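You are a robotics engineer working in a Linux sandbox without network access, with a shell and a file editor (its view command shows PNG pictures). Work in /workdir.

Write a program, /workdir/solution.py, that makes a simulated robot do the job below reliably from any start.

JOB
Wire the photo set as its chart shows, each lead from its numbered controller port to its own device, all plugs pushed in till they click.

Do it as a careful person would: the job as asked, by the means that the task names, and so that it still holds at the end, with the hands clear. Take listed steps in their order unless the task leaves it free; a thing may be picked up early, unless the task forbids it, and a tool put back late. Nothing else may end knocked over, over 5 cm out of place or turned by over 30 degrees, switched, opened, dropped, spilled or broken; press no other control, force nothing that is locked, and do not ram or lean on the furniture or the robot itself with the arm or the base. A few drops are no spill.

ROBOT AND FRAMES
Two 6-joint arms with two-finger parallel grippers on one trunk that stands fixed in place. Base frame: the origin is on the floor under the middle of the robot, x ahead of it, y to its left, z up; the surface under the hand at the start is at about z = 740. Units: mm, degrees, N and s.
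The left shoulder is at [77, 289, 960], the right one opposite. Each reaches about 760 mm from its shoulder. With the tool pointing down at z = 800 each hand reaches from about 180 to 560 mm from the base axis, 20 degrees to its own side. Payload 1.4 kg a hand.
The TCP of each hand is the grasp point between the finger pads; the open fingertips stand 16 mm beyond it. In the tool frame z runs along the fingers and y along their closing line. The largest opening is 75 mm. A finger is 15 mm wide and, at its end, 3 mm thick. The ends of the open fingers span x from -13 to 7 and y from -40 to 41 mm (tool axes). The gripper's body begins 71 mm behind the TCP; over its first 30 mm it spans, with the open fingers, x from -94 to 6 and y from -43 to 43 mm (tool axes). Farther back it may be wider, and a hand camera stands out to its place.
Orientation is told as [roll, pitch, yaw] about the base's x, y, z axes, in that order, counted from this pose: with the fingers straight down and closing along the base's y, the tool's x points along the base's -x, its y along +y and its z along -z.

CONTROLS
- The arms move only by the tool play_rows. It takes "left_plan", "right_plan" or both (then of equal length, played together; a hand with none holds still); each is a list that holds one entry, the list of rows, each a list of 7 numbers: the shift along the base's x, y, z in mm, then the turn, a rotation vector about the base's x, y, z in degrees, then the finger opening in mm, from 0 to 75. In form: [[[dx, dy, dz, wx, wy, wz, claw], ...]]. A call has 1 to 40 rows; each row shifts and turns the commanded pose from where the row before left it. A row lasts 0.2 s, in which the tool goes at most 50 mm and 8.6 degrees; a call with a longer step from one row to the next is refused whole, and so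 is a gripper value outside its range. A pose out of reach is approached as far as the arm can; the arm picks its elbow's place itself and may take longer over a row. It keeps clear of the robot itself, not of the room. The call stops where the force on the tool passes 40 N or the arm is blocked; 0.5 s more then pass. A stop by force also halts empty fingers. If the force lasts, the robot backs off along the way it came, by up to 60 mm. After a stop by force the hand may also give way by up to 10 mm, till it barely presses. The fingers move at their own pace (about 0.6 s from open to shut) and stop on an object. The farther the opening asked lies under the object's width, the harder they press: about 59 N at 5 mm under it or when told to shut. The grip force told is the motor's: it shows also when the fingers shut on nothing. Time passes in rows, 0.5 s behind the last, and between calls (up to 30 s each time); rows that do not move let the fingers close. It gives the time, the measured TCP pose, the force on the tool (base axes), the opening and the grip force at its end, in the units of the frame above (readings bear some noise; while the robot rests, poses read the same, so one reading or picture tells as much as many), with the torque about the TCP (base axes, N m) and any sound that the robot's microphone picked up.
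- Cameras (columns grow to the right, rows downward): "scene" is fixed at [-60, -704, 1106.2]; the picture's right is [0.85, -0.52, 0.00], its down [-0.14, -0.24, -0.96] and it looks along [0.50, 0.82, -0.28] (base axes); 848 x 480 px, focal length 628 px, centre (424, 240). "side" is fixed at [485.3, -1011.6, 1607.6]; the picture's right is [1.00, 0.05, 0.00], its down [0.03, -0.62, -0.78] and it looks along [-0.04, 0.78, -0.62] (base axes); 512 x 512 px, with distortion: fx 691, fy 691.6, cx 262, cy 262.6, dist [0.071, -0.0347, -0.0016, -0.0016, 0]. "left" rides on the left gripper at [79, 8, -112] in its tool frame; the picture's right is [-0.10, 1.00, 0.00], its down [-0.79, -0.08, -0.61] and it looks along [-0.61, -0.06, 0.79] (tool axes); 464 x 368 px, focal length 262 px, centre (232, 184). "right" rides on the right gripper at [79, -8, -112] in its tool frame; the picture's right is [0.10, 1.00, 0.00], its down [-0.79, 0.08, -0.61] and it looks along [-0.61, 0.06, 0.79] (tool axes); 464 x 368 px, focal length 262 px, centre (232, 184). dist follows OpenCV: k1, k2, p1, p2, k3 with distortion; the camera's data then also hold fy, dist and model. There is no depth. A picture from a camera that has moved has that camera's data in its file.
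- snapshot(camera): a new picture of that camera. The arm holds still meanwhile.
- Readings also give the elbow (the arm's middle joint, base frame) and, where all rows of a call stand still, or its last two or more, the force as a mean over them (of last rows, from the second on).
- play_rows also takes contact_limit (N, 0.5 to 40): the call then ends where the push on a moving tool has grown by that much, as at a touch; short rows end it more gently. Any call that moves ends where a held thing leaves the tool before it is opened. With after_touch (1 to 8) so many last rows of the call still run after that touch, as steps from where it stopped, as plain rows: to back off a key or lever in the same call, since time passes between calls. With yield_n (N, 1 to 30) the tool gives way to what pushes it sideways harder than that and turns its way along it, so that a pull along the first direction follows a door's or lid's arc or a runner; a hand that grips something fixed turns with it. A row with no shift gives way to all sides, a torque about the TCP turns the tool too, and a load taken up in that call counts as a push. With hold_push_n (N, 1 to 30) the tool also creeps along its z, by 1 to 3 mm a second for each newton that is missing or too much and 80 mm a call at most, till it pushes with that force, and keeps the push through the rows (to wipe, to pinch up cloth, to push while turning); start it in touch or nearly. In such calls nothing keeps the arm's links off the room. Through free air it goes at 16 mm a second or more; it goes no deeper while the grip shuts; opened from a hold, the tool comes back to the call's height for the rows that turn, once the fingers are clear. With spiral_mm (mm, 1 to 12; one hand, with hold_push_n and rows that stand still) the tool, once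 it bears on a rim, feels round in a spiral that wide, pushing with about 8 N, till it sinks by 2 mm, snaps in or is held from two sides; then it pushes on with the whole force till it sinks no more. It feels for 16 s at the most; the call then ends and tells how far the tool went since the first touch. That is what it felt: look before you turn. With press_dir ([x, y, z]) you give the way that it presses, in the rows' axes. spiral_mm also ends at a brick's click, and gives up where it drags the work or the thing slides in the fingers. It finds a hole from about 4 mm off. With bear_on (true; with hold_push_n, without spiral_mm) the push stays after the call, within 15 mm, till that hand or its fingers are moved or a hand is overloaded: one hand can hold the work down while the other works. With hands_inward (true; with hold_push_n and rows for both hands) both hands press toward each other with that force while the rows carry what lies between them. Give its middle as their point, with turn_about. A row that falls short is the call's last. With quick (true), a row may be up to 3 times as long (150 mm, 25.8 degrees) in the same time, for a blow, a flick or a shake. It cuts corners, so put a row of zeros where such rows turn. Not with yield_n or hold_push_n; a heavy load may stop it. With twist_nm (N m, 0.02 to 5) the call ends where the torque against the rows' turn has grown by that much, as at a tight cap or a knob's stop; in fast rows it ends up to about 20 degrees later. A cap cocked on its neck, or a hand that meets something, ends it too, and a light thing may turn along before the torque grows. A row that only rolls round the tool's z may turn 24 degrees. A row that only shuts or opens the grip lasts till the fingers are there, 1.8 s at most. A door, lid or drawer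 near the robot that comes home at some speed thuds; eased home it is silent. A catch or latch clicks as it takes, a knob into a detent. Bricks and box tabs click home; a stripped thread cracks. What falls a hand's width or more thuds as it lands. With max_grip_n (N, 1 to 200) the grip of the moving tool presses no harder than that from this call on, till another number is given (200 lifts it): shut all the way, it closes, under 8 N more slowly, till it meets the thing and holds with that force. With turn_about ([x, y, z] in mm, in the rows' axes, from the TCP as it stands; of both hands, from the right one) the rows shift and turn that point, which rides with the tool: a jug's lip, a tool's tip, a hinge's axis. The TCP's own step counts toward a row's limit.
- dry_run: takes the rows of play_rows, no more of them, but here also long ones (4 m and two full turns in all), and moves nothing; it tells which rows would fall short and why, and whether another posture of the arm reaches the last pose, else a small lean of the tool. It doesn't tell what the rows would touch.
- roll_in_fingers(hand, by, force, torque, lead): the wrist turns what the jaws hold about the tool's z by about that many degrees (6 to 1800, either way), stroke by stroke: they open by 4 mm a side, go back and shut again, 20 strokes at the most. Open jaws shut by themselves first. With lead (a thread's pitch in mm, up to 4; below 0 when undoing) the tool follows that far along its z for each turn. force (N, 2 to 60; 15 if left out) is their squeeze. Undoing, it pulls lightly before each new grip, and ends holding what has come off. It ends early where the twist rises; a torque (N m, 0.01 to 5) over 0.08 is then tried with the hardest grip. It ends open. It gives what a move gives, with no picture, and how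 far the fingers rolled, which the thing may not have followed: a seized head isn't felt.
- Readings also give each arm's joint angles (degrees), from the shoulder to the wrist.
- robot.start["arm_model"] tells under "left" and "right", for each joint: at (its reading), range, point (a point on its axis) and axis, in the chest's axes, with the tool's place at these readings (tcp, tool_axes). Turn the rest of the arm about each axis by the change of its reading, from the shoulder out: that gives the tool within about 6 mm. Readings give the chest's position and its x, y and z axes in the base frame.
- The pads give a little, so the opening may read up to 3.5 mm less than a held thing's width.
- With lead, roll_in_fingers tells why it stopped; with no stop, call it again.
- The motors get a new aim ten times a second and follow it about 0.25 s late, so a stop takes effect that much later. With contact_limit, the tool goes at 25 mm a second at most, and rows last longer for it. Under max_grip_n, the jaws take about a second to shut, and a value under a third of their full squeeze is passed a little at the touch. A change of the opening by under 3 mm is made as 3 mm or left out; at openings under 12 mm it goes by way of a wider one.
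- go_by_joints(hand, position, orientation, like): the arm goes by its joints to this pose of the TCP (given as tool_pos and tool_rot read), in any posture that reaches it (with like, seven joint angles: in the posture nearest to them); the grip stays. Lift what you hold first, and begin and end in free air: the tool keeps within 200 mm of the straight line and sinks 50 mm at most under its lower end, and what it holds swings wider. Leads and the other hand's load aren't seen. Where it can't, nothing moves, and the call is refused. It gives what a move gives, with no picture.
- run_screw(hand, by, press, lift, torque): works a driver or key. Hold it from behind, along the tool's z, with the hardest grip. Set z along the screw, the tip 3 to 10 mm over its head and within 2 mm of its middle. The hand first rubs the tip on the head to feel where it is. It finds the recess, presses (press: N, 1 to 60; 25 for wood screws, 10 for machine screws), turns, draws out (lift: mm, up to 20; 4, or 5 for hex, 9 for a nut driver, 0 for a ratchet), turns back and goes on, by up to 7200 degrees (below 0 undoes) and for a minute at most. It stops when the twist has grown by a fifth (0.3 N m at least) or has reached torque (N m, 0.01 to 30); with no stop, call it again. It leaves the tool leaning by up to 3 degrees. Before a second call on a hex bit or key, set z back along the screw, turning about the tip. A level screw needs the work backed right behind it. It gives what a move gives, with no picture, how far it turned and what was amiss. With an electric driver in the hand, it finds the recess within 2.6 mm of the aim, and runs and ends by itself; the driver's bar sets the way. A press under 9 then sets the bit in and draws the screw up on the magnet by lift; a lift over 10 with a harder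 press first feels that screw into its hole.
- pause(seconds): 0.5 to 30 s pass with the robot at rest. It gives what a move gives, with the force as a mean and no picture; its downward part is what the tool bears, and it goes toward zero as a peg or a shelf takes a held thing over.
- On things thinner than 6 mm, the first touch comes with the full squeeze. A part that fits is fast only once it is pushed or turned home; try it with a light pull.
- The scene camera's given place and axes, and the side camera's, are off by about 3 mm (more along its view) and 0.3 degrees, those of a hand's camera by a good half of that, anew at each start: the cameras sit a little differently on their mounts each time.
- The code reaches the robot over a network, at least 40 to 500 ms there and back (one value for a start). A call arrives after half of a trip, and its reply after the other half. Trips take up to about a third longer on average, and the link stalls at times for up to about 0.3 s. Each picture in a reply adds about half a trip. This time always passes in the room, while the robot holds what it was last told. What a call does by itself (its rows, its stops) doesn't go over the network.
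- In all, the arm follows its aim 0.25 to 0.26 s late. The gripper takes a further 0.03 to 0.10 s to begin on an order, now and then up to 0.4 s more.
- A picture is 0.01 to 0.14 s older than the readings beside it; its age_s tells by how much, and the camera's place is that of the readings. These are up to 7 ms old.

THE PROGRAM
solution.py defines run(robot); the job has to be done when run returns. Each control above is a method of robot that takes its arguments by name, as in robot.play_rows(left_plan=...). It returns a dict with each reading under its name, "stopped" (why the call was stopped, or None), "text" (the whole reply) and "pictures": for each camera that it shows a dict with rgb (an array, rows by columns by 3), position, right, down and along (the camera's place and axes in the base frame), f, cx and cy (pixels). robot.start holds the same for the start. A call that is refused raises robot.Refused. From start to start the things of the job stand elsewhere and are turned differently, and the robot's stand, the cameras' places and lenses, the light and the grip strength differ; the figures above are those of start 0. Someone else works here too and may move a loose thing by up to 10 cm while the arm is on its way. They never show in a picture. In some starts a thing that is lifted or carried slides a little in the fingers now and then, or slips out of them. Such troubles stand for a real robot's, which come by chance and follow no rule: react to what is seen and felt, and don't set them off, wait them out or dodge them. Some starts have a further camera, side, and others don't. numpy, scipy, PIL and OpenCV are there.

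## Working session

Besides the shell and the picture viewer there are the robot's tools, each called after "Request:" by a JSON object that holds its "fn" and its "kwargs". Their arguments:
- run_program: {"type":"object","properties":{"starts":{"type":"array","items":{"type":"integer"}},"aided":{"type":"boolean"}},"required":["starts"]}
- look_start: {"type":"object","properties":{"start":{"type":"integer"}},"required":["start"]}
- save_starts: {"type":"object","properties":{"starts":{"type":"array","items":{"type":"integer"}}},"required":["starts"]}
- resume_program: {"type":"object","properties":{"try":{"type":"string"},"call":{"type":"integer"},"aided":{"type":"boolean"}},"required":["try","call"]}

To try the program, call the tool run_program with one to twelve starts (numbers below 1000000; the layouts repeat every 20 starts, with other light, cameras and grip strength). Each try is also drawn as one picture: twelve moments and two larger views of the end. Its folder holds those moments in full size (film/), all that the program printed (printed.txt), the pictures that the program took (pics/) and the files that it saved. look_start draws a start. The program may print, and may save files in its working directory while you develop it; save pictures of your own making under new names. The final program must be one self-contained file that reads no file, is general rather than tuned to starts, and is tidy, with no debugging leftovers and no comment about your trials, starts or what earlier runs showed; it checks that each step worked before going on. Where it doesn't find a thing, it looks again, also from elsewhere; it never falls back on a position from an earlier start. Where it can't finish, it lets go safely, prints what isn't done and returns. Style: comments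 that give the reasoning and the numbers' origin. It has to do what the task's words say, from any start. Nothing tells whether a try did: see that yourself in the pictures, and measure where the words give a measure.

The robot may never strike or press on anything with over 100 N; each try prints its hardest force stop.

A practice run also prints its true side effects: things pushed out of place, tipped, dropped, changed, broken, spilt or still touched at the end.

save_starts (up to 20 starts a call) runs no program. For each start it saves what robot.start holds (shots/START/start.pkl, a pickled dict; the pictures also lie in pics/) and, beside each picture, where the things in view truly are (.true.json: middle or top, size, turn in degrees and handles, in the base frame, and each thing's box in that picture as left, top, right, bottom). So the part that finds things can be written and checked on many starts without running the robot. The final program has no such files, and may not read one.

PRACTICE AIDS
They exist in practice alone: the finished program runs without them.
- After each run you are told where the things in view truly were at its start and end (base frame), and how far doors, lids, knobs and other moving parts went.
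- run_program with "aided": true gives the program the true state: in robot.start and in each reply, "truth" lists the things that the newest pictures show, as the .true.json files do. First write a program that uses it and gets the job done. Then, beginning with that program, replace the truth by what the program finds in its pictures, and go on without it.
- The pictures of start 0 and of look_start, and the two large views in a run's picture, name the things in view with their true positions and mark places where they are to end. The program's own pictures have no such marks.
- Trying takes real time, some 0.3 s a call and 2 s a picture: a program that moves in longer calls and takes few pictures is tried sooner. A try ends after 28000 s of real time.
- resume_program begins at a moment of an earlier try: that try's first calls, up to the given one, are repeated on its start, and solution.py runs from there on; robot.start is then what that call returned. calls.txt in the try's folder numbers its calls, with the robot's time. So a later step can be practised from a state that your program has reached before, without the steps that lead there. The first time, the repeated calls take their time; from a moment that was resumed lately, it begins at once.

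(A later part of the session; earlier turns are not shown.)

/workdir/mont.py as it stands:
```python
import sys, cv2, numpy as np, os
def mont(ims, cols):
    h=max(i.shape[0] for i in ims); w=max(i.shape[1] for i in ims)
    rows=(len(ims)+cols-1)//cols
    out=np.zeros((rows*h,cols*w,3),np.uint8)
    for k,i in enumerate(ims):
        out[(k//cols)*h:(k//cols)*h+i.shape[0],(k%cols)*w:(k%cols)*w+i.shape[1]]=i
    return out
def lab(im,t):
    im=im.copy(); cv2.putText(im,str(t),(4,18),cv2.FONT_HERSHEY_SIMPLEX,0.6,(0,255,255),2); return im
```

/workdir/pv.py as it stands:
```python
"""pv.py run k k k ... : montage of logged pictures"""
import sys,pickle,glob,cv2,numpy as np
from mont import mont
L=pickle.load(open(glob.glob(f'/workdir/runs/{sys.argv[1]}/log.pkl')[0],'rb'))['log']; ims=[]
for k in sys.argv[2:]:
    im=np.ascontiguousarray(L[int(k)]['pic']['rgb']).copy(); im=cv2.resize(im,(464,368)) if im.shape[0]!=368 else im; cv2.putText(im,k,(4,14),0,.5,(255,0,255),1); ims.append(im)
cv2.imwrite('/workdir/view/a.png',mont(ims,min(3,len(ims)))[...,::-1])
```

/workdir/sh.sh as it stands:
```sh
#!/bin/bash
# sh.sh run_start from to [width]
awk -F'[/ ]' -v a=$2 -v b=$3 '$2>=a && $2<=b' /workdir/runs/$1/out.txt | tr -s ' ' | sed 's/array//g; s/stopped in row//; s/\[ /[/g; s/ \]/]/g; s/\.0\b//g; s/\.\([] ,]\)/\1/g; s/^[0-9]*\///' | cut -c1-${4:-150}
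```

Request:
{"fn": "run_program", "kwargs": {"starts": [212,213,214,215,216,217,218,219,220,221,222,223]}}

```text
start 212: the program ran to its end; ended at 666 s after 367 calls; force stops 0; side effects: none; picture: runs/023_start212/film.png
truly, at the start (base frame, mm): yellow lead middle [442.0, 329.0, 743.0]; yellow plug middle [451.0, 233.0, 746.0], turned -162.0 degrees; yellow plug middle [490.0, 246.0, 746.0], turned -162.0 degrees; red lead middle [265.0, 301.0, 733.0]; red plug middle [297.0, 159.0, 746.0], turned -157.0 degrees; red plug middle [335.0, 176.0, 746.0], turned -157.0 degrees; blue lead middle [295.0, -76.0, 742.0]; blue plug middle [311.0, 69.0, 746.0], turned -14.0 degrees; blue plug middle [352.0, 58.0, 746.0], turned -14.0 degrees; green lead middle [459.0, -56.0, 742.0]; green plug middle [445.0, 29.0, 746.0], turned 27.0 degrees; green plug middle [483.0, 49.0, 746.0], turned 27.0 degrees; white lead middle [358.0, -204.0, 743.0]; white plug middle [396.0, -114.0, 746.0], turned -35.0 degrees; white plug middle [431.0, -138.0, 746.0], turned -35.0 degrees
truly, at the end (base frame, mm): yellow lead middle [437.0, 210.0, 757.0]; yellow plug middle [525.0, 150.0, 770.0], turned -90.0 degrees; yellow plug middle [527.0, 270.0, 771.0], turned -90.0 degrees; red lead middle [408.0, 264.0, 754.0]; red plug middle [526.0, 110.0, 771.0], turned -92.0 degrees; red plug middle [527.0, 415.0, 770.0], turned -87.0 degrees; blue lead middle [418.0, -107.0, 753.0]; blue plug middle [527.0, 69.0, 770.0], turned -87.0 degrees; blue plug middle [525.0, -285.0, 770.0], turned -90.0 degrees; green lead middle [466.0, -91.0, 750.0]; green plug middle [529.0, -185.0, 770.0], turned -90.0 degrees; green plug middle [529.0, 29.0, 770.0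], turned -89.0 degrees; white lead middle [438.0, -49.0, 763.0]; white plug middle [529.0, -10.0, 770.0], turned -90.0 degrees; white plug middle [529.0, -90.0, 770.0], turned -90.0 degrees; chalk pack middle [435.0, -505.0, 749.0], turned 7.0 degrees
truly, parts that move: teal club box lid flap turns from 90 (shut) to 0 (open) degrees: 0 at the start, 0 to 0 on the way, 0 at the end; teal club box right lid wing turns from 90 (shut) to 0 (open) degrees: 0 at the start, 0 to 0 on the way, 0 at the end; teal club box left lid wing turns from 90 (shut) to 0 (open) degrees: 0 at the start, 0 to 0 on the way, 0 at the end
port 5 to timer, white: done
port 4 to camera, green: done
port 1 to turntable, yellow: done
port 2 to back light, red: done
port 3 to main light, blue: done

start 213: the program ran to its end; ended at 804 s after 411 calls; force stops 0; side effects: none; picture: runs/023_start213/film.png
truly, at the start (base frame, mm): yellow lead middle [458.0, 422.0, 742.0]; yellow plug middle [415.0, 337.0, 746.0], turned 163.0 degrees; yellow plug middle [456.0, 325.0, 746.0], turned 163.0 degrees; red lead middle [307.0, 205.0, 742.0]; red plug middle [259.0, 68.0, 746.0], turned 169.0 degrees; red plug middle [300.0, 60.0, 746.0], turned 169.0 degrees; blue lead middle [244.0, -234.0, 742.0]; blue plug middle [252.0, -89.0, 746.0], turned -11.0 degrees; blue plug middle [293.0, -97.0, 746.0], turned -11.0 degrees; green lead middle [457.0, 21.0, 742.0]; green plug middle [420.0, 143.0, 746.0], turned 8.0 degrees; green plug middle [461.0, 149.0, 746.0], turned 8.0 degrees; white lead middle [470.0, -314.0, 742.0]; white plug middle [423.0, -235.0, 746.0], turned 31.0 degrees; white plug middle [459.0, -214.0, 746.0], turned 31.0 degrees
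truly, at the end (base frame, mm): yellow lead middle [388.0, 207.0, 756.0]; yellow plug middle [476.0, 150.0, 770.0], turned -91.0 degrees; yellow plug middle [477.0, 270.0, 770.0], turned -90.0 degrees; red lead middle [357.0, 264.0, 752.0]; red plug middle [477.0, 110.0, 771.0], turned -90.0 degrees; red plug middle [477.0, 415.0, 770.0], turned -89.0 degrees; blue lead middle [369.0, -106.0, 754.0]; blue plug middle [477.0, 70.0, 770.0], turned -89.0 degrees; blue plug middle [477.0, -285.0, 770.0], turned -91.0 degrees; green lead middle [407.0, -60.0, 759.0]; green plug middle [479.0, 30.0, 770.0], turned -90.0 degrees; green plug middle [479.0, -185.0, 770.0], turned -90.0 degrees; white lead middle [388.0, -53.0, 756.0]; white plug middle [479.0, -10.0, 770.0], turned -89.0 degrees; white plug middle [479.0, -90.0, 770.0], turned -90.0 degrees; chalk pack middle [385.0, -505.0, 749.0], turned 7.0 degrees
truly, parts that move: teal club box right lid wing turns from 90 (shut) to 0 (open) degrees: 0 at the start, 0 to 0 on the way, 0 at the end
port 5 to timer, white: done
port 4 to camera, green: done
port 1 to turntable, yellow: done
port 2 to back light, red: done
port 3 to main light, blue: done

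start 214: the program ran to its end; ended at 612 s after 361 calls; force stops 0; side effects: none; picture: runs/023_start214/film.png
truly, at the start (base frame, mm): yellow lead middle [464.0, 286.0, 743.0]; yellow plug middle [408.0, 208.0, 746.0], turned 157.0 degrees; yellow plug middle [447.0, 191.0, 746.0], turned 157.0 degrees; red lead middle [282.0, 279.0, 741.0]; red plug middle [313.0, 137.0, 746.0], turned -159.0 degrees; red plug middle [352.0, 152.0, 746.0], turned -159.0 degrees; blue lead middle [303.0, -260.0, 742.0]; blue plug middle [334.0, -118.0, 746.0], turned -21.0 degrees; blue plug middle [373.0, -133.0, 746.0], turned -21.0 degrees; green lead middle [437.0, -56.0, 742.0]; green plug middle [399.0, 66.0, 746.0], turned 8.0 degrees; green plug middle [441.0, 72.0, 746.0], turned 8.0 degrees; white lead middle [506.0, -318.0, 742.0]; white plug middle [458.0, -233.0, 746.0], turned 18.0 degrees; white plug middle [497.0, -220.0, 746.0], turned 18.0 degrees
truly, at the end (base frame, mm): yellow lead middle [437.0, 111.0, 756.0]; yellow plug middle [526.0, 50.0, 770.0], turned -90.0 degrees; yellow plug middle [527.0, 170.0, 771.0], turned -90.0 degrees; red lead middle [408.0, 162.0, 750.0]; red plug middle [527.0, 10.0, 770.0], turned -90.0 degrees; red plug middle [527.0, 315.0, 770.0], turned -88.0 degrees; blue lead middle [419.0, -206.0, 756.0]; blue plug middle [526.0, -30.0, 770.0], turned -90.0 degrees; blue plug middle [526.0, -385.0, 770.0], turned -90.0 degrees; green lead middle [423.0, -177.0, 752.0]; green plug middle [529.0, -70.0, 770.0], turned -90.0 degrees; green plug middle [527.0, -285.0, 770.0], turned -89.0 degrees; white lead middle [435.0, -156.0, 757.0]; white plug middle [529.0, -110.0, 770.0], turned -90.0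 degrees; white plug middle [529.0, -190.0, 770.0], turned -90.0 degrees; chalk pack middle [435.0, -605.0, 749.0], turned 7.0 degrees
port 5 to timer, white: done
port 4 to camera, green: done
port 1 to turntable, yellow: done
port 2 to back light, red: done
port 3 to main light, blue: done

start 215: the program ran to its end; ended at 666 s after 355 calls; force stops 0; side effects: none; picture: runs/023_start215/film.png
truly, at the start (base frame, mm): yellow lead middle [334.0, 248.0, 743.0]; yellow plug middle [349.0, 154.0, 746.0], turned -161.0 degrees; yellow plug middle [385.0, 167.0, 746.0], turned -161.0 degrees; red lead middle [307.0, 179.0, 743.0]; red plug middle [279.0, 50.0, 746.0], turned -170.0 degrees; red plug middle [318.0, 24.0, 746.0], turned 174.0 degrees; blue lead middle [252.0, -301.0, 742.0]; blue plug middle [240.0, -156.0, 746.0], turned -3.0 degrees; blue plug middle [282.0, -158.0, 746.0], turned -3.0 degrees; green lead middle [370.0, -139.0, 742.0]; green plug middle [357.0, -11.0, 746.0], turned -3.0 degrees; green plug middle [399.0, -14.0, 746.0], turned -3.0 degrees; white lead middle [436.0, -419.0, 743.0]; white plug middle [421.0, -322.0, 746.0], turned -4.0 degrees; white plug middle [463.0, -324.0, 746.0], turned -4.0 degrees
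truly, at the end (base frame, mm): yellow lead middle [433.0, 158.0, 775.0]; yellow plug middle [476.0, 51.0, 770.0], turned -93.0 degrees; yellow plug middle [477.0, 170.0, 770.0], turned -91.0 degrees; red lead middle [395.0, 173.0, 756.0]; red plug middle [477.0, 10.0, 770.0], turned -91.0 degrees; red plug middle [476.0, 314.0, 770.0], turned -89.0 degrees; blue lead middle [368.0, -206.0, 755.0]; blue plug middle [476.0, -30.0, 770.0], turned -90.0 degrees; blue plug middle [475.0, -385.0, 770.0], turned -90.0 degrees; green lead middle [372.0, -180.0, 751.0]; green plug middle [479.0, -70.0, 770.0], turned -90.0 degrees; green plug middle [479.0, -285.0, 770.0], turned -90.0 degrees; white lead middle [386.0, -159.0, 756.0]; white plug middle [479.0, -110.0, 770.0], turned -90.0 degrees; white plug middle [479.0, -190.0, 770.0], turned -90.0 degrees; chalk pack middle [385.0, -605.0, 749.0], turned 7.0 degrees
port 5 to timer, white: done
port 4 to camera, green: done
port 1 to turntable, yellow: done
port 2 to back light, red: done
port 3 to main light, blue: done

start 216: the program ran to its end; ended at 706 s after 365 calls; force stops 0; side effects: none; picture: runs/023_start216/film.png
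truly, at the start (base frame, mm): yellow lead middle [482.0, 191.0, 743.0]; yellow plug middle [416.0, 121.0, 746.0], turned 150.0 degrees; yellow plug middle [452.0, 100.0, 746.0], turned 150.0 degrees; red lead middle [380.0, 124.0, 742.0]; red plug middle [311.0, -4.0, 746.0], turned 160.0 degrees; red plug middle [350.0, -18.0, 746.0], turned 160.0 degrees; blue lead middle [277.0, -326.0, 741.0]; blue plug middle [295.0, -182.0, 746.0], turned -15.0 degrees; blue plug middle [336.0, -193.0, 746.0], turned -15.0 degrees; green lead middle [460.0, -99.0, 742.0]; green plug middle [446.0, 28.0, 746.0], turned -3.0 degrees; green plug middle [488.0, 26.0, 746.0], turned -3.0 degrees; white lead middle [498.0, -415.0, 743.0]; white plug middle [467.0, -322.0, 746.0], turned 6.0 degrees; white plug middle [509.0, -317.0, 746.0], turned 6.0 degrees
truly, at the end (base frame, mm): yellow lead middle [437.0, 60.0, 755.0]; yellow plug middle [527.0, 0.0, 770.0], turned -91.0 degrees; yellow plug middle [526.0, 120.0, 769.0], turned -90.0 degrees; red lead middle [407.0, 115.0, 752.0]; red plug middle [527.0, -40.0, 770.0], turned -92.0 degrees; red plug middle [526.0, 265.0, 770.0], turned -89.0 degrees; blue lead middle [419.0, -256.0, 755.0]; blue plug middle [525.0, -80.0, 771.0], turned -90.0 degrees; blue plug middle [526.0, -435.0, 770.0], turned -90.0 degrees; green lead middle [423.0, -226.0, 751.0]; green plug middle [528.0, -120.0, 770.0], turned -90.0 degrees; green plug middle [529.0, -335.0, 770.0], turned -90.0 degrees; white lead middle [435.0, -206.0, 756.0]; white plug middle [529.0, -160.0, 770.0], turned -90.0 degrees; white plug middle [529.0, -240.0, 770.0], turned -90.0 degrees; chalk pack middle [435.0, -655.0, 749.0], turned 7.0 degrees
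port 5 to timer, white: done
port 4 to camera, green: done
port 1 to turntable, yellow: done
port 2 to back light, red: done
port 3 to main light, blue: done

start 217: the program ran to its end; ended at 777 s after 379 calls; force stops 0; side effects: none; picture: runs/023_start217/film.png
truly, at the start (base frame, mm): yellow lead middle [510.0, 227.0, 742.0]; yellow plug middle [454.0, 155.0, 746.0], turned 146.0 degrees; yellow plug middle [489.0, 132.0, 746.0], turned 146.0 degrees; red lead middle [436.0, 73.0, 742.0]; red plug middle [435.0, -60.0, 746.0], turned 166.0 degrees; red plug middle [476.0, -71.0, 746.0], turned 166.0 degrees; blue lead middle [307.0, -353.0, 742.0]; blue plug middle [313.0, -208.0, 746.0], turned -10.0 degrees; blue plug middle [354.0, -215.0, 746.0], turned -10.0 degrees; green lead middle [393.0, -110.0, 742.0]; green plug middle [369.0, 18.0, 746.0], turned -10.0 degrees; green plug middle [410.0, 11.0, 746.0], turned -10.0 degrees; white lead middle [499.0, -277.0, 743.0]; white plug middle [468.0, -184.0, 746.0], turned 6.0 degrees; white plug middle [510.0, -180.0, 746.0], turned 6.0 degrees
truly, at the end (base frame, mm): yellow lead middle [437.0, 106.0, 755.0]; yellow plug middle [526.0, 50.0, 770.0], turned -91.0 degrees; yellow plug middle [526.0, 170.0, 769.0], turned -90.0 degrees; red lead middle [410.0, 156.0, 749.0]; red plug middle [527.0, 10.0, 771.0], turned -91.0 degrees; red plug middle [527.0, 315.0, 770.0], turned -90.0 degrees; blue lead middle [421.0, -205.0, 756.0]; blue plug middle [527.0, -30.0, 770.0], turned -90.0 degrees; blue plug middle [526.0, -385.0, 770.0], turned -90.0 degrees; green lead middle [438.0, -190.0, 755.0]; green plug middle [528.0, -70.0, 770.0], turned -90.0 degrees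; green plug middle [529.0, -285.0, 770.0], turned -90.0 degrees; white lead middle [436.0, -160.0, 757.0]; white plug middle [529.0, -110.0, 770.0], turned -90.0 degrees; white plug middle [528.0, -190.0, 770.0], turned -90.0 degrees; chalk pack middle [435.0, -605.0, 749.0], turned 7.0 degrees
port 5 to timer, white: done
port 4 to camera, green: done
port 1 to turntable, yellow: done
port 2 to back light, red: done
port 3 to main light, blue: done

start 218: the program ran to its end; ended at 692 s after 417 calls; force stops 1, the hardest at 40 N; side effects: none; picture: runs/023_start218/film.png
truly, at the start (base frame, mm): yellow lead middle [500.0, 117.0, 743.0]; yellow plug middle [431.0, 52.0, 746.0], turned 143.0 degrees; yellow plug middle [465.0, 27.0, 746.0], turned 143.0 degrees; red lead middle [387.0, 166.0, 742.0]; red plug middle [345.0, 27.0, 746.0], turned 171.0 degrees; red plug middle [387.0, 20.0, 746.0], turned 171.0 degrees; blue lead middle [341.0, -341.0, 742.0]; blue plug middle [315.0, -198.0, 746.0], turned 2.0 degrees; blue plug middle [357.0, -197.0, 746.0], turned 2.0 degrees; green lead middle [432.0, -202.0, 742.0]; green plug middle [424.0, -74.0, 746.0], turned -6.0 degrees; green plug middle [466.0, -78.0, 746.0], turned -6.0 degrees; white lead middle [494.0, -399.0, 743.0]; white plug middle [429.0, -326.0, 746.0], turned 29.0 degrees; white plug middle [466.0, -305.0, 746.0], turned 29.0 degrees
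truly, at the end (base frame, mm): yellow lead middle [446.0, 22.0, 772.0]; yellow plug middle [526.0, -50.0, 770.0], turned -92.0 degrees; yellow plug middle [526.0, 69.0, 770.0], turned -89.0 degrees; red lead middle [408.0, 64.0, 750.0]; red plug middle [527.0, -90.0, 770.0], turned -92.0 degrees; red plug middle [527.0, 215.0, 770.0], turned -89.0 degrees; blue lead middle [419.0, -307.0, 755.0]; blue plug middle [526.0, -130.0, 771.0], turned -90.0 degrees; blue plug middle [527.0, -485.0, 770.0], turned -90.0 degrees; green lead middle [414.0, -285.0, 752.0]; green plug middle [528.0, -170.0, 770.0], turned -90.0 degrees; green plug middle [527.0, -385.0, 770.0], turned -91.0 degrees; white lead middle [503.0, -292.0, 756.0]; white plug middle [529.0, -290.0, 770.0], turned -90.0 degrees; white plug middle [529.0, -210.0, 770.0], turned -89.0 degrees; chalk pack middle [435.0, -705.0, 749.0], turned 7.0 degrees
truly, parts that move: teal club box lid turns from 90 (shut) to 0 (open) degrees: 0 at the start, 0 to 0 on the way, 0 at the end
port 5 to timer, white: done
port 4 to camera, green: done
port 1 to turntable, yellow: done
port 2 to back light, red: done
port 3 to main light, blue: done

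start 219: the program ran to its end; ended at 590 s after 360 calls; force stops 0; side effects: none; picture: runs/023_start219/film.png
truly, at the start (base frame, mm): yellow lead middle [414.0, 236.0, 743.0]; yellow plug middle [359.0, 157.0, 746.0], turned 157.0 degrees; yellow plug middle [397.0, 141.0, 746.0], turned 157.0 degrees; red lead middle [342.0, 211.0, 742.0]; red plug middle [279.0, 79.0, 746.0], turned 162.0 degrees; red plug middle [319.0, 67.0, 746.0], turned 162.0 degrees; blue lead middle [236.0, -288.0, 741.0]; blue plug middle [289.0, -153.0, 746.0], turned -30.0 degrees; blue plug middle [326.0, -174.0, 746.0], turned -30.0 degrees; green lead middle [462.0, -75.0, 742.0]; green plug middle [418.0, 38.0, 746.0], turned 26.0 degrees; green plug middle [456.0, 56.0, 746.0], turned 26.0 degrees; white lead middle [391.0, -385.0, 743.0]; white plug middle [361.0, -291.0, 746.0], turned 6.0 degrees; white plug middle [403.0, -287.0, 746.0], turned 6.0 degrees
truly, at the end (base frame, mm): yellow lead middle [388.0, 61.0, 756.0]; yellow plug middle [477.0, 0.0, 770.0], turned -90.0 degrees; yellow plug middle [477.0, 120.0, 771.0], turned -90.0 degrees; red lead middle [358.0, 113.0, 749.0]; red plug middle [476.0, -40.0, 769.0], turned -90.0 degrees; red plug middle [476.0, 265.0, 770.0], turned -89.0 degrees; blue lead middle [369.0, -257.0, 753.0]; blue plug middle [477.0, -80.0, 770.0], turned -91.0 degrees; blue plug middle [476.0, -435.0, 770.0], turned -91.0 degrees; green lead middle [375.0, -221.0, 751.0]; green plug middle [478.0, -120.0, 770.0], turned -90.0 degrees; green plug middle [479.0, -335.0, 770.0], turned -90.0 degrees; white lead middle [385.0, -204.0, 756.0]; white plug middle [478.0, -160.0, 770.0], turned -90.0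 degrees; white plug middle [478.0, -240.0, 770.0], turned -90.0 degrees; chalk pack middle [385.0, -655.0, 749.0], turned 7.0 degrees
port 5 to timer, white: done
port 4 to camera, green: done
port 1 to turntable, yellow: done
port 2 to back light, red: done
port 3 to main light, blue: done

start 220: the program ran to its end; ended at 716 s after 384 calls; force stops 0; side effects: none; picture: runs/023_start220/film.png
truly, at the start (base frame, mm): yellow lead middle [488.0, 286.0, 743.0]; yellow plug middle [459.0, 195.0, 746.0], turned 174.0 degrees; yellow plug middle [501.0, 191.0, 746.0], turned 176.0 degrees; red lead middle [421.0, 270.0, 743.0]; red plug middle [344.0, 143.0, 746.0], turned 156.0 degrees; red plug middle [386.0, 133.0, 746.0], turned 164.0 degrees; blue lead middle [310.0, -267.0, 743.0]; blue plug middle [299.0, -121.0, 746.0], turned -3.0 degrees; blue plug middle [341.0, -126.0, 746.0], turned -9.0 degrees; green lead middle [432.0, -121.0, 742.0]; green plug middle [348.0, -24.0, 746.0], turned 32.0 degrees; green plug middle [384.0, -2.0, 746.0], turned 32.0 degrees; white lead middle [354.0, -303.0, 743.0]; white plug middle [390.0, -214.0, 746.0], turned -32.0 degrees; white plug middle [424.0, -233.0, 746.0], turned -33.0 degrees
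truly, at the end (base frame, mm): yellow lead middle [437.0, 109.0, 757.0]; yellow plug middle [527.0, 50.0, 770.0], turned -91.0 degrees; yellow plug middle [527.0, 170.0, 770.0], turned -90.0 degrees; red lead middle [408.0, 163.0, 751.0]; red plug middle [527.0, 10.0, 770.0], turned -90.0 degrees; red plug middle [527.0, 315.0, 770.0], turned -89.0 degrees; blue lead middle [470.0, -202.0, 760.0]; blue plug middle [525.0, -30.0, 771.0], turned 90.0 degrees; blue plug middle [527.0, -385.0, 770.0], turned -90.0 degrees; green lead middle [490.0, -167.0, 764.0]; green plug middle [529.0, -70.0, 770.0], turned 90.0 degrees; green plug middle [529.0, -285.0, 770.0], turned -90.0 degrees; white lead middle [435.0, -142.0, 757.0]; white plug middle [528.0, -110.0, 770.0], turned -90.0 degrees; white plug middle [528.0, -190.0, 770.0], turned -90.0 degrees; chalk pack middle [435.0, -605.0, 749.0], turned 7.0 degrees
port 5 to timer, white: done
port 4 to camera, green: done
port 1 to turntable, yellow: done
port 2 to back light, red: done
port 3 to main light, blue: done

start 221: the program ran to its end; ended at 693 s after 349 calls; force stops 0; side effects: none; picture: runs/023_start221/film.png
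truly, at the start (base frame, mm): yellow lead middle [349.0, 310.0, 743.0]; yellow plug middle [353.0, 214.0, 746.0], turned -164.0 degrees; yellow plug middle [394.0, 226.0, 746.0], turned -164.0 degrees; red lead middle [278.0, 110.0, 742.0]; red plug middle [279.0, -36.0, 746.0], turned -171.0 degrees; red plug middle [320.0, -30.0, 746.0], turned -171.0 degrees; blue lead middle [303.0, -246.0, 742.0]; blue plug middle [268.0, -105.0, 746.0], turned 6.0 degrees; blue plug middle [309.0, -101.0, 746.0], turned 6.0 degrees; green lead middle [383.0, -66.0, 742.0]; green plug middle [407.0, 60.0, 746.0], turned -20.0 degrees; green plug middle [446.0, 45.0, 746.0], turned -20.0 degrees; white lead middle [459.0, -368.0, 742.0]; white plug middle [415.0, -281.0, 746.0], turned 16.0 degrees; white plug middle [456.0, -269.0, 746.0], turned 16.0 degrees
truly, at the end (base frame, mm): yellow lead middle [388.0, 111.0, 757.0]; yellow plug middle [477.0, 50.0, 770.0], turned -90.0 degrees; yellow plug middle [477.0, 170.0, 771.0], turned -90.0 degrees; red lead middle [357.0, 162.0, 750.0]; red plug middle [477.0, 10.0, 769.0], turned -90.0 degrees; red plug middle [477.0, 315.0, 770.0], turned -89.0 degrees; blue lead middle [368.0, -206.0, 755.0]; blue plug middle [476.0, -30.0, 770.0], turned -90.0 degrees; blue plug middle [475.0, -385.0, 770.0], turned -90.0 degrees; green lead middle [379.0, -177.0, 752.0]; green plug middle [479.0, -70.0, 770.0], turned -90.0 degrees; green plug middle [479.0, -285.0, 770.0], turned -90.0 degrees; white lead middle [385.0, -152.0, 756.0]; white plug middle [478.0, -110.0, 770.0], turned -90.0 degrees; white plug middle [479.0, -190.0, 770.0], turned -90.0 degrees; chalk pack middle [385.0, -605.0, 749.0], turned 7.0 degrees
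port 5 to timer, white: done
port 4 to camera, green: done
port 1 to turntable, yellow: done
port 2 to back light, red: done
port 3 to main light, blue: done

start 222: the program ran to its end; ended at 664 s after 364 calls; force stops 0; side effects: none; picture: runs/023_start222/film.png
truly, at the start (base frame, mm): yellow lead middle [432.0, 326.0, 743.0]; yellow plug middle [456.0, 233.0, 746.0], turned -153.0 degrees; yellow plug middle [494.0, 253.0, 746.0], turned -153.0 degrees; red lead middle [301.0, 218.0, 742.0]; red plug middle [304.0, 72.0, 746.0], turned -171.0 degrees; red plug middle [345.0, 79.0, 746.0], turned -171.0 degrees; blue lead middle [422.0, -188.0, 742.0]; blue plug middle [431.0, -51.0, 746.0], turned 3.0 degrees; blue plug middle [473.0, -48.0, 746.0], turned 3.0 degrees; green lead middle [501.0, 6.0, 742.0]; green plug middle [466.0, 129.0, 746.0], turned 7.0 degrees; green plug middle [508.0, 134.0, 746.0], turned 7.0 degrees; white lead middle [446.0, -385.0, 743.0]; white plug middle [459.0, -288.0, 746.0], turned -20.0 degrees; white plug middle [498.0, -302.0, 746.0], turned -20.0 degrees
truly, at the end (base frame, mm): yellow lead middle [437.0, 111.0, 756.0]; yellow plug middle [526.0, 50.0, 769.0], turned -90.0 degrees; yellow plug middle [526.0, 170.0, 771.0], turned -90.0 degrees; red lead middle [407.0, 162.0, 751.0]; red plug middle [527.0, 10.0, 769.0], turned -90.0 degrees; red plug middle [527.0, 315.0, 770.0], turned -89.0 degrees; blue lead middle [420.0, -203.0, 752.0]; blue plug middle [527.0, -30.0, 769.0], turned -91.0 degrees; blue plug middle [527.0, -385.0, 770.0], turned -90.0 degrees; green lead middle [455.0, -164.0, 766.0]; green plug middle [529.0, -70.0, 770.0], turned -90.0 degrees; green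 plug middle [529.0, -285.0, 770.0], turned -90.0 degrees; white lead middle [437.0, -167.0, 763.0]; white plug middle [529.0, -110.0, 770.0], turned -90.0 degrees; white plug middle [528.0, -190.0, 770.0], turned -90.0 degrees; chalk pack middle [435.0, -605.0, 749.0], turned 7.0 degrees
port 5 to timer, white: done
port 4 to camera, green: done
port 1 to turntable, yellow: done
port 2 to back light, red: done
port 3 to main light, blue: done

start 223: the program ran to its end; ended at 846 s after 462 calls; force stops 3, the hardest at 40 N; side effects: none; picture: runs/023_start223/film.png
truly, at the start (base frame, mm): yellow lead middle [408.0, 350.0, 743.0]; yellow plug middle [387.0, 256.0, 746.0], turned -180.0 degrees; yellow plug middle [429.0, 256.0, 746.0], turned -180.0 degrees; red lead middle [339.0, 310.0, 742.0]; red plug middle [311.0, 168.0, 746.0], turned 177.0 degrees; red plug middle [353.0, 165.0, 746.0], turned 177.0 degrees; blue lead middle [442.0, -164.0, 743.0]; blue plug middle [383.0, -31.0, 746.0], turned 12.0 degrees; blue plug middle [427.0, -19.0, 746.0], turned 15.0 degrees; green lead middle [443.0, 1.0, 742.0]; green plug middle [466.0, 127.0, 746.0], turned -19.0 degrees; green plug middle [506.0, 113.0, 746.0], turned -19.0 degrees; white lead middle [511.0, -294.0, 743.0]; white plug middle [462.0, -222.0, 746.0], turned 39.0 degrees; white plug middle [495.0, -196.0, 746.0], turned 39.0 degrees; chalk pack middle [435.0, -505.0, 749.0], turned 7.0 degrees
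truly, at the end (base frame, mm): yellow lead middle [438.0, 210.0, 756.0]; yellow plug middle [527.0, 150.0, 770.0], turned -90.0 degrees; yellow plug middle [527.0, 270.0, 771.0], turned -90.0 degrees; red lead middle [407.0, 264.0, 751.0]; red plug middle [527.0, 110.0, 770.0], turned -90.0 degrees; red plug middle [526.0, 415.0, 769.0], turned -89.0 degrees; blue lead middle [437.0, -110.0, 756.0]; blue plug middle [527.0, 69.0, 770.0], turned -88.0 degrees; blue plug middle [527.0, -285.0, 770.0], turned -91.0 degrees; green lead middle [462.0, -48.0, 781.0]; green plug middle [529.0, 30.0, 770.0], turned -90.0 degrees; green plug middle [529.0, -185.0, 770.0], turned -90.0 degrees; white lead middle [445.0, -42.0, 768.0]; white plug middle [529.0, -10.0, 770.0], turned -90.0 degrees; white plug middle [529.0, -90.0, 770.0], turned -90.0 degrees; chalk pack middle [435.0, -505.0, 749.0], turned 7.0 degrees
port 5 to timer, white: done
port 4 to camera, green: done
port 1 to turntable, yellow: done
port 2 to back light, red: done
port 3 to main light, blue: done
```

```bash
cd /workdir; python summ.py runs/023*/out.txt | sed 's/| (.*//' | cut -c1-420; grep "RETAKE\|LOOSE\|STOPPED\|SNAG\|HUNG" runs/023*/out.txt | tr -s ' ' | cut -c10-130
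```

```text
runs/023_start212/out.txt 
R: f2 c G10.8T~1p16 =w-p5:T@53 | f1 c G11.2T~1p16 =w-tr:T@79 | f2 c G10.8T~9p16 =g-ca:T@116 | f1 c G10.8T~2p~4p~1p16 =g-p4:T@152 |
L: f2 c^5 G10.8T~3p12 =y-p1:T@197 | f1 c^5 G10.8T~5p20 =y-te:T@226 | f2 c G11.2T~1p12 =r-bt:T@252 | f1 c G10.8T~2p16 =r-p2:T@280 | f2 c G10.8T~1p16 =b-mt:T@309 | f1 c G10.8T~2p~2p16 =b-p3:T@340 
runs/023_start213/out.txt 
R: f2 c RL@30 G10.4 f2 c G11.1T~1p16 =w-p5:T@68 | f1 c G10.6T~1p12 =w-tr:T@93 | f2 c G10.2T~5p~2p20 =g-ca:T@128 | f1 c G10.9T~2p~1p16 =g-p4:T@157 |
L: f2 c G10.2T~3p20 =y-p1:T@202 | f1 c^10 G10.6T~3p^^pT~5p^^pT~7p^^p23 =y-te:T@267 | f2 c G11.1T~3p16 =r-bt:T@298 | f1 c G11.1T~2p20 =r-p2:T@327 | f2 c G10.6T~1p20 =b-mt:T@357 | f1 c G11.1T~1p16 =b-p3:T@385 
runs/023_start214/out.txt 
R: f2 c G10.5T~2p~5p12 =w-p5:T@59 | f1 c G10.9T~1p20 =w-tr:T@84 | f2 c G10.5T~5p20 =g-ca:T@121 | f1 c G10.9T~7p20 =g-p4:T@156 |
L: f2 c G10.9T~1p16 =y-p1:T@200 | f1 c^5 G10.5T~2p16 =y-te:T@226 | f2 c G10.5T~1p16 =r-bt:T@253 | f1 c G10.5T~1p20 =r-p2:T@281 | f2 c G10.9T~1p16 =b-mt:T@309 | f1 c G10.9T~1p16 =b-p3:T@336 
runs/023_start215/out.txt 
R: f2 c G10.5T~1p20 =w-p5:T@51 | f1 c G10.5T~7p20 =w-tr:T@84 | f2 c G11.2T~5p16 =g-ca:T@116 | f1 c G10.9T~1p20 =g-p4:T@144 |
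L: f2 c G10.9T~1p12 =y-p1:T@185 | f1 c G10.5T~3p20 =y-te:T@213 | f2 c G10.9T~1p12 =r-bt:T@244 | f1 c G11.2T~1p12 =r-p2:T@272 | f2 c G11.2T~1p12 =b-mt:T@299 | f1 c G10.9T~1p16 =b-p3:T@328 
runs/023_start216/out.txt 
R: f2 c G10.1T~1p20 =w-p5:T@51 | f1 c G10.1T~7p20 =w-tr:T@84 | f2 c G10.8T~5p12 =g-ca:T@115 | f1 c G10.8T~1p12 =g-p4:T@141 |
L: f2 LOOSE@163  c G10.5 LOOSE@171 T~2p~2p~3p23 =y-p1:T@200 | f2 c^5 G10.8T~3p20 =y-te:T@227 | f2 c G10.8T~1p16 =r-bt:T@256 | f1 c G10.8T~1p12 =r-p2:T@283 | f2 c G10.8T~2p16 =b-mt:T@313 | f1 c G10.8T~1p12 =b-p3:T@339 
runs/023_start217/out.txt 
R: f2 c G11.2T~4p~3p16 =w-p5:T@57 | f1 c G11.2T~9p16 =w-tr:T@88 | f2 c G10.8T~7p12 =g-ca:T@121 | f1 c G11.2T~6p~2p12 =g-p4:T@156 |
L: f2 c G10.4T~1p20 =y-p1:T@203 | f1 c G11.2T~3p20 =y-te:T@229 | f2 c G10.0T~1p23 =r-bt:T@262 | f1 c G11.2T~1p16 =r-p2:T@289 | f2 c G11.2T~2p~2p~2p20 =b-p3:T@325 | f1 c G10.4T~3p12 =b-mt:T@354 
runs/023_start218/out.txt 
R: f2 c G10.1T~1p23 =w-p5:T@55 | f1 c RL@60 G10.4 f1 c G10.4T~5p20 =w-tr:T@105 | f2 c G10.7T~5p16 =g-ca:T@137 | f1 c G10.7T~1p20 =g-p4:T@166 | Ft
L: f2 c^5 G10.9T~1p16 =y-p1:T@209 | f1 c^5 G10.9T~2p20 =y-te:T@235 | f2 c G10.9 Ft Ft STOP@264 Ft Ft =r-bt:F@272 | f0 f2 c G11.2T~1p12 =r-bt:T@303 | f1 c G10.9T~2p12 =r-p2:T@330 | f2 c G10.7T~1p20 =b-mt:T@361 | f1 c G10.7T~1p23 =b-p3:T@390 
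runs/023_start219/out.txt 
R: f2 c G11.0T~1p20 =w-p5:T@54 | f1 c G11.0T~1p16 =w-tr:T@79 | f2 c G10.4T~7p20 =g-ca:T@116 | f1 c G11.0T~1p16 =g-p4:T@143 |
L: f2 c G11.0T~2p12 =y-p1:T@189 | f1 c^5 G11.0T~5p16 =y-te:T@218 | f2 c G11.0T~3p16 =r-bt:T@249 | f1 c G11.3T~2p16 =r-p2:T@278 | f2 c G11.0T~1p~4p12 =b-mt:T@310 | f1 c G11.0T~1p12 =b-p3:T@335 
runs/023_start220/out.txt 
R: f2 c G10.7T~2p~5p12 =w-p5:T@57 | f1 c G11.0T~7p20 =w-tr:T@87 | f2 c G10.7T~7p20 =g-ca:T@124 | f1 c G11.0T~7p16 =g-p4:T@161 |
L: f2 c G10.4T~2p20 =y-p1:T@206 | f1 c G10.7T~1p16 =y-te:T@229 | f2 c G10.4T~1p12 =r-bt:T@259 | f1 c G11.0T~2p16 =r-p2:T@287 | f2 c G11.0T~1p16 =b-mt:T@321 | f1 c^5 G11.0T~2p~4p20 =b-p3:T@357 
runs/023_start221/out.txt 
R: f2 c G10.5T~1p12 =w-p5:T@51 | f1 c G10.8T~1p20 =w-tr:T@76 | f2 c G11.0T~5p16 =g-ca:T@107 | f1 c G10.8T~6p12 =g-p4:T@138 |
L: f2 c G11.0T~2p12 =y-p1:T@180 | f1 c^5 G11.0T~4p16 =y-te:T@209 | f2 c G11.0T~1p20 =r-bt:T@238 | f1 c G11.0T~2p16 =r-p2:T@266 | f2 c G11.0T~1p16 =b-mt:T@296 | f1 c G11.0T~1p20 =b-p3:T@324 
runs/023_start222/out.txt 
R: f2 c G10.9T~1p16 =w-p5:T@53 | f1 c G10.9T~1p20 =w-tr:T@80 | f2 c G10.6T~7p20 =g-ca:T@115 | f1 f1 f1 c G10.9T~1p20 =g-p4:T@147 |
L: f2 c G10.9T~2p20 =y-p1:T@190 | f1 c^5 G10.9T~2p20 =y-te:T@218 | f2 c G10.9T~4p12 =r-bt:T@248 | f1 c G10.9T~2p12 =r-p2:T@275 | f2 c G10.9T~3p12 =b-mt:T@307 | f1 c G11.2T~4p~2p12 =b-p3:T@339 
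runs/023_start223/out.txt 
R: f2 LOOSE@30  c RL@30 G10.4 f2 c G10.9T~1p16 =w-p5:T@71 | f1 c G10.6T~6p20 =w-tr:T@102 | f2 c G10.9T~7p12 =g-ca:T@134 | f1 c G10.9T~2p~2p~2p20 =g-p4:T@169 |
L: f2 c G10.9T~1p16 =y-p1:T@212 | f1 c^5 G10.9T~2p16 =y-te:T@238 | f2 c G10.9T~1p20 =r-bt:T@267 | f1 c G10.9T~1p16 =r-p2:T@294 | f2 c^-5 G10.9T~1p23 =b-mt:T@330 | f1 c! f1 c G11.2T~2ppp STOP@366pT~2ppp STOP@381pT~2ppp STOP@396p =b-p3:F@410 | f1 c G10.9T~1p16 =b-p3:T@437 
start212/out.txt:324/172 RETAKE 73 116
start212/out.txt:641/350 RETAKE 16 102
start214/out.txt:151/87 RETAKE 15 102
start215/out.txt:455/233 RETAKE 52 86
start215/out.txt:591/310 RETAKE 72 134
start215/out.txt:633/332 RETAKE 81 126
start216/out.txt:317/161 RETAKE 23 71
start216/out.txt:319/163 LOOSE 37.08 216.0 [-2. -2. -1.3 -0. -4.2 0.1]
start216/out.txt:328/169 RETAKE 61 142
start216/out.txt:329/171 LOOSE 35.22 251.0 [-2.2 -1.6 -0.6 0.6 -6.6 1.1]
start217/out.txt:361/176 RETAKE 186 293
start217/out.txt:484/234 RETAKE 120 199
start218/out.txt:323/183 RETAKE 100 174
start218/out.txt:436/251 SNAG [-9.8 54.7 -0.3] [-62.3 255.1 58.2 -22.6 18.7 43.2]
start218/out.txt:446/260 SNAG [-24.3 -19.3 21.7] [-123.3 170.1 119.5 -98.2 5.1 44.9]
start218/out.txt:450/264 STOPPED stopped in row 3 (left hand): the force on the tool passed its limit at 40 N (the readin
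start218/out.txt:450/264 SNAG [-2.2 34. 35.6] [-108.3 200.4 118.4 -73.8 7.7 50.1]
start218/out.txt:455/268 SNAG [ 0.3 42.9 -13.6] [-103.1 222.4 93.4 -47. 1. 49.4]
start218/out.txt:479/285 RETAKE 133 209
start219/out.txt:142/84 RETAKE 25 45
start219/out.txt:279/163 RETAKE 126 199
start220/out.txt:454/234 RETAKE 130 201
start220/out.txt:558/293 RETAKE 10 17
start220/out.txt:703/374 RETAKE 11 87
start223/out.txt:51/28 RETAKE 53 180
start223/out.txt:52/30 LOOSE 48.86 163.0 [-0.2 1.4 1.1 0.2 -1.7 0.4]
start223/out.txt:544/300 RETAKE 95 160
start223/out.txt:614/339 RETAKE 89 142
start223/out.txt:668/366 STOPPED stopped in row 12 (right hand): the force on the tool passed its limit at 40 N (the read
start223/out.txt:709/381 STOPPED stopped in row 11 (right hand): the force on the tool passed its limit at 40 N (the read
start223/out.txt:749/396 STOPPED stopped in row 10 (right hand): the force on the tool passed its limit at 40 N (the read
```

```bash
cd /workdir; ./sh.sh 023_start223 331 437 150 | grep -v "^[0-9]* *move" | head -70
```

```text
332 travel right [-145.1 -100.1 125 80 0 0] 1 27.59 miss [-1.5 2.2 2.4 0.2 -0.2 0.1] 
333 #57 look 96 108 rings 0 shift [0.3 0.2 0.1 0 -0.1 0.1]
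333 found blue [([-164, -141], 104, 0.67, None)]
334 travel right [-164.4 -139.6 40.8 104.2 0 35] 0 54 miss [-2.8 -1 -3.5 -0.2 0.5 -0.4] 
335 #58 look 97 145 rings 0 shift [-0.1 0.1 0 -0 0 0]
335 close blue [-165.4 -134.7 5.8] 112 0 0.48 None
336 travel right [-164 -151 125 80 0 0] 0 54 miss [1.6 -1.4 0.8 -0.2 -0.1 -0.2] 
337 #59 look 91 114 rings 0 shift [0.4 -0.5 0.2 -0 -0.1 -0]
337 found blue [([-164, -140], 105, 0.59, None)]
338 travel right [-164.3 -138.8 40.8 105 0 35] 0 54 miss [0.9 0.2 -2.7 -0.1 -0.2 -0.2] 
339 RETAKE 89 142
341 #61 look 94 141 rings 0 shift [-0.3 0.2 -0 0 0.1 0]
341 close blue [-163.4 -141.1 5.8] 103.5 0 0.63 None
345 GRIP 11.2 56.3 [-164.8 -138.8 6.1 103.3 0.2 35.3]
347 #62 look 116 166 rings 0 shift [0.2 -0.7 -0.2 -0.3 0.1 -0]
347 held blue 1.5 35.29 0.62 0.78 None
354 travel right [-57 -3.9 56.5 0 5 35.3] 0 28.18 miss [2 -20.1 -6.5 -2.6 -3.2 -0.5] 
355 #63 look 152 189 rings 1 shift [1 -3.3 0 -0.2 -0.5 0.1]
355 held blue 1.5 35.29 1 1 None
358 TOUCH port 3 5 [-3.8 -14.5 10]
359 SWEEP -3.6 [-4.7 -12.4 -11.1]
360 SWEEP -2.4 [-3.8 -13 1.8]
361 PUSH 7 [-1.1 -19.1 0.9] [-1.4 -1.8 -0.7] [5, 8.7, -1.1] 10.9 
362 PUSH 12 [-1.8 -20.3 -0.1] [-1.3 -2.4 -1.4] [0.4, 9.9, -1.7] 10.9 
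363 PUSH 16 [-1.6 -20.7 0.4] [-1.1 -2.6 -1] [-1.4, 8.5, -2] 10.9 
364 PUSH 20 [-1.6 -20.5 0.3] [-1.2 -2.5 -1.5] [1.1, 9.3, -1.1] 10.9 
365 PUSH 23 [-1.9 -20.1 0.4] [-1.3 -2.8 -1.1] [0.6, 8.6, -1.1] 10.9 
366 STOPPED  12 (right hand): the force on the tool passed its limit at 40 N (the readin [7, 6.8, -2.3]
366 PUSH 26 [1.6 -27.4 -5] [-5.1 -3 -1.5] [7, 6.8, -2.3] 10.9 
369 travel right [-57 -3.9 56.5 0 5 35.3] 0 15.22 miss [-0.6 -14.6 -2.9 -0.9 -3.1 -1.1] 
370 #64 look 151 186 rings 0 shift [0.3 -2.8 -1.3 -0.1 -0.5 -0.1]
370 held blue 1.5 35.29 1 1 None
373 TOUCH port 3 5 [-4.9 -13.6 12.5]
374 SWEEP -6 [-5.2 -11.1 -9.1]
375 SWEEP -4.8 [-4.7 -11.7 4.3]
376 PUSH 7 [-2.3 -18.1 2.9] [-1.6 -1.7 -0.7] [4.1, 7.8, -1.6] 10.9 
377 PUSH 12 [-2.4 -18.9 2.5] [-1.2 -2.3 -1.1] [0.7, 9.9, -1.5] 10.9 
378 PUSH 16 [-2.4 -18.8 2.9] [-1 -2.6 -1.1] [-3.8, 5.8, -1.4] 10.9 
379 PUSH 20 [-2.2 -18.9 3] [-1.1 -2.7 -1.1] [-0.7, 9.1, -1.7] 10.9 
380 PUSH 23 [-2.7 -18.4 2.9] [-0.9 -2.6 -1] [-0.5, 6.7, -2] 10.9 
381 STOPPED  11 (right hand): the force on the tool passed its limit at 40 N (the readin [7.3, 6.3, -1.9]
381 PUSH 26 [1.2 -29 -6.2] [-5 -3.1 -0] [7.3, 6.3, -1.9] 10.9 
384 travel right [-57 -3.9 56.5 0 5 35.3] 0 17.09 miss [-1.5 -10.8 -7.8 -0.8 -2.3 -1.2] 
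385 #65 look 131 170 rings 0 shift [0 -2.2 -1.1 -0.1 -0.4 -0.1]
385 held blue 1.5 35.29 1 1 None
388 TOUCH port 3 5 [-4.6 -10.7 13]
389 SWEEP -8 [-5 -9.2 -8.6]
390 SWEEP -6.8 [-4.6 -9.3 6.1]
391 PUSH 7 [-2.2 -15.1 5.3] [-1.2 -1.3 -0.4] [4.4, 8.5, -1.6] 10.9 
392 PUSH 12 [-2.7 -16.4 4.1] [-1 -2.1 -1.2] [0.5, 10.7, -0.7] 10.9 
393 PUSH 16 [-2.7 -16.6 4.4] [-1 -2.5 -1.1] [-0.1, 9.2, -1.7] 10.9 
394 PUSH 20 [-2.6 -16.8 4.4] [-1.1 -2.2 -1.3] [-0.6, 8.9, -1.4] 10.9 
395 PUSH 23 [-2.9 -16.2 4.6] [-1.1 -2.8 -1.2] [-1.2, 7, -0.9] 10.9 
396 STOPPED  10 (right hand): the force on the tool passed its limit at 40 N (the readin [7.9, 7.2, -2]
396 PUSH 26 [2.6 -25 -0.7] [-4.8 -1.3 1.2] [7.9, 7.2, -2] 10.9 
406 travel right [-163.7 -139.6 30.8 103.5 0 35] 1 18.14 miss [3 1.6 0.9 1.7 -1.5 0.1] 
410 RESULT blue port 3 False
411 travel right [-163.7 -149.6 125 80 0 0] 0 54 miss [0.7 -1.9 1.1 0 -0.3 -0.2] 
412 #66 look 92 112 rings 0 shift [0.6 -0.6 0.2 -0.1 -0.1 -0.1]
412 found blue [([-163, -138], 94, 0.82, None)]
413 travel right [-163.2 -137 40.8 94.5 0 35] 0 54 miss [-0.7 -0.1 -1.8 0.2 0.2 -0.4] 
414 #67 look 86 123 rings 0 shift [0 -0 -0.1 -0 0 -0]
414 close blue [-162.5 -139.1 5.8] 94.5 0 0.77 None
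418 GRIP 10.9 50.1 [-162.3 -136.3 6.1 94.2 -0 35.3]
420 #68 look 110 156 rings 0 shift [-0.3 -0.1 -0.2 0.1 0 -0]
420 held blue 1.5 35.26 1 1 None
426 travel right [-57 -3.9 56.5 0 5 35.3] 0 27.51 miss [0.5 -0.8 -0.1 -1 0 -0.1] 
427 #69 look 141 173 rings 0 shift [0.1 1 0.8 0.1 0.1 0.1]
427 held blue 1.5 35.26 1 1 None
430 TOUCH port 3 5 [-0.6 -3.1 14.8]
```

```bash
cd /workdir; ./sh.sh 023_start216 142 200 190 | grep -v "^[0-9]* *move\|SWEEP" | head -50
```

```text
143 travel right [-232.1 -368.1 187.6 0 0 10] 0 29.59 miss [-0.5 -0.3 -1.1 0.1 0.4 -0.5] 
144 travel left [-225 330 195 0 0 3] 0 54 miss [-0.3 0.6 -1.4 -0.2 0.4 -0.6] 
146 travel left [-225 160 195 0 0 3] 0 54 miss [-0 0.8 -0.1 0.1 0.3 0.2] 
148 travel left [-225 -10 195 0 0 12] 0 54 miss [-1.7 -0.3 2.7 0 -0.2 0.4] 
150 travel left [-110 100 130 -70 0 0] 0 54 miss [1.2 1.7 4.7 0.1 0.7 -0.1] 
152 travel left [-120 30 85 0 -15 35] 0 54 miss [-0.8 2.3 -5.7 0 0.4 -0.4] 
154 travel left [-140 170 95 -30 10 38] 0 54 miss [-1.2 -0.6 -0.6 0.1 -0.2 0] 
156 travel left [-140 300 100 10 0 33] 0 54 miss [-0 1.8 0.8 0.4 0.2 0.5] 
157 cal 1190 1358
157 SURVEY left [-0.4 0.1 -0.2 2.7 -1.5 -0.2] [0.2 0 -0 0.2 0.3 0] [529.3 -82.5 742.1] {'yellow': [-87, 183], 'red': [-229, 79], 'blue': [-245, -101], 'white': [-160, -121]}
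158 travel left [-86.8 193.1 125 -80 0 0] 0 54 miss [-0.6 0 0.8 -0 -0 -0.1] 
159 #33 look 82 90 rings 0 shift [2 -0.1 0.2 -0.1 0.3 0.1]
159 found yellow [([-87, 181], -121, 0.85, None), ([-123, 202], -123, 0.74, None)]
160 travel left [-123.9 201.1 40.8 -122.7 0 35] 0 24.28 miss [0.4 0.9 0.1 -0.1 0.3 -0.2] 
161 RETAKE 23 71
163 LOOSE 37.08 216 [-2 -2 -1.3 -0 -4.2 0.1]
163 #35 look 37 216 rings 0 shift [0 0 0 0 0 0]
163 close yellow [-123.5 201.8 5.8] -121 0 0.7 None
167 GRIP 10.5 58.7 [-123.4 201 9.2 -120.9 0.2 34.9]
169 RETAKE 61 142
171 LOOSE 35.22 251 [-2.2 -1.6 -0.6 0.6 -6.6 1.1]
171 #37 look 35 251 rings 0 shift [0 0 0 0 0 0]
171 held yellow 1.5 34.9 1 1 None
179 travel left [-57 76 56.5 0 0 34.9] 0 26.47 miss [-1 2.3 0 1.6 0.1 -0.2] 
180 #38 look 130 155 rings 3 shift [0.1 -0.9 0.8 -0.2 0 0.1]
180 held yellow 1.5 34.9 1 1 None
183 TOUCH port 1 0 [-3.6 -2.6 13.9]
186 PUSH 7 [-3.7 6.5 -2] [0.2 0.6 -1.8] [-2.4, -1.2, -1.4] 10.5 
189 PUSH 7 [-3.8 7.4 0.1] [0.7 0.5 -1.9] [-0.3, -4.1, -2.6] 10.5 
193 PUSH 7 [-0.5 1.5 4.1] [0.3 0.3 -1] [-3.8, -1.2, -2.9] 10.5 
194 PUSH 12 [-0.1 3.7 3.7] [0 1.1 -1.9] [-5.1, -3.5, -1.8] 10.5 
195 PUSH 16 [1 4 3.8] [0 1 -1.4] [-5.2, -2.2, -1.4] 10.5 
196 PUSH 20 [2.7 3.7 5.2] [0.6 0.9 -0.9] [-2.8, -5.2, -1.3] 10.5 
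197 PUSH 23 [5.5 3.8 6.9] [0.7 1 -0.8] snap [1.3, -8.3, -0.4] 10.1 
200 RESULT yellow port 1 True
```

```bash
cd /workdir; python pv.py 023_start223 59 61 62 63 64 68; cp view/a.png view/b.png; python t31.py 023_start216 35 37
```

```text
35 motors [  17.9   42.3   92.1   53.7   57.3 -108.4] read [  17.9   42.5    0.    91.8   53.8   57.3 -108.4] load [ 0.   9.5  4.2 -0.1  0.3  0. ] play [ 0.8  1.   1.  -0.9  1.   0.8]
  best 25 79.0 [-0.   0.4 -0.6 -0.5  2.3 -0.4]
37 motors [  17.9   39.6   91.6   56.3   57.2 -106. ] read [  17.9   39.8    0.    91.3   56.4   57.2 -106. ] load [ 0.   9.4  4.3 -0.   0.3  0. ] play [ 0.8  1.   1.  -0.9  1.   0.3]
  best 51 107.0 [-0.8  1.2  3.6 -3.3 -2.5 -0.1]
```

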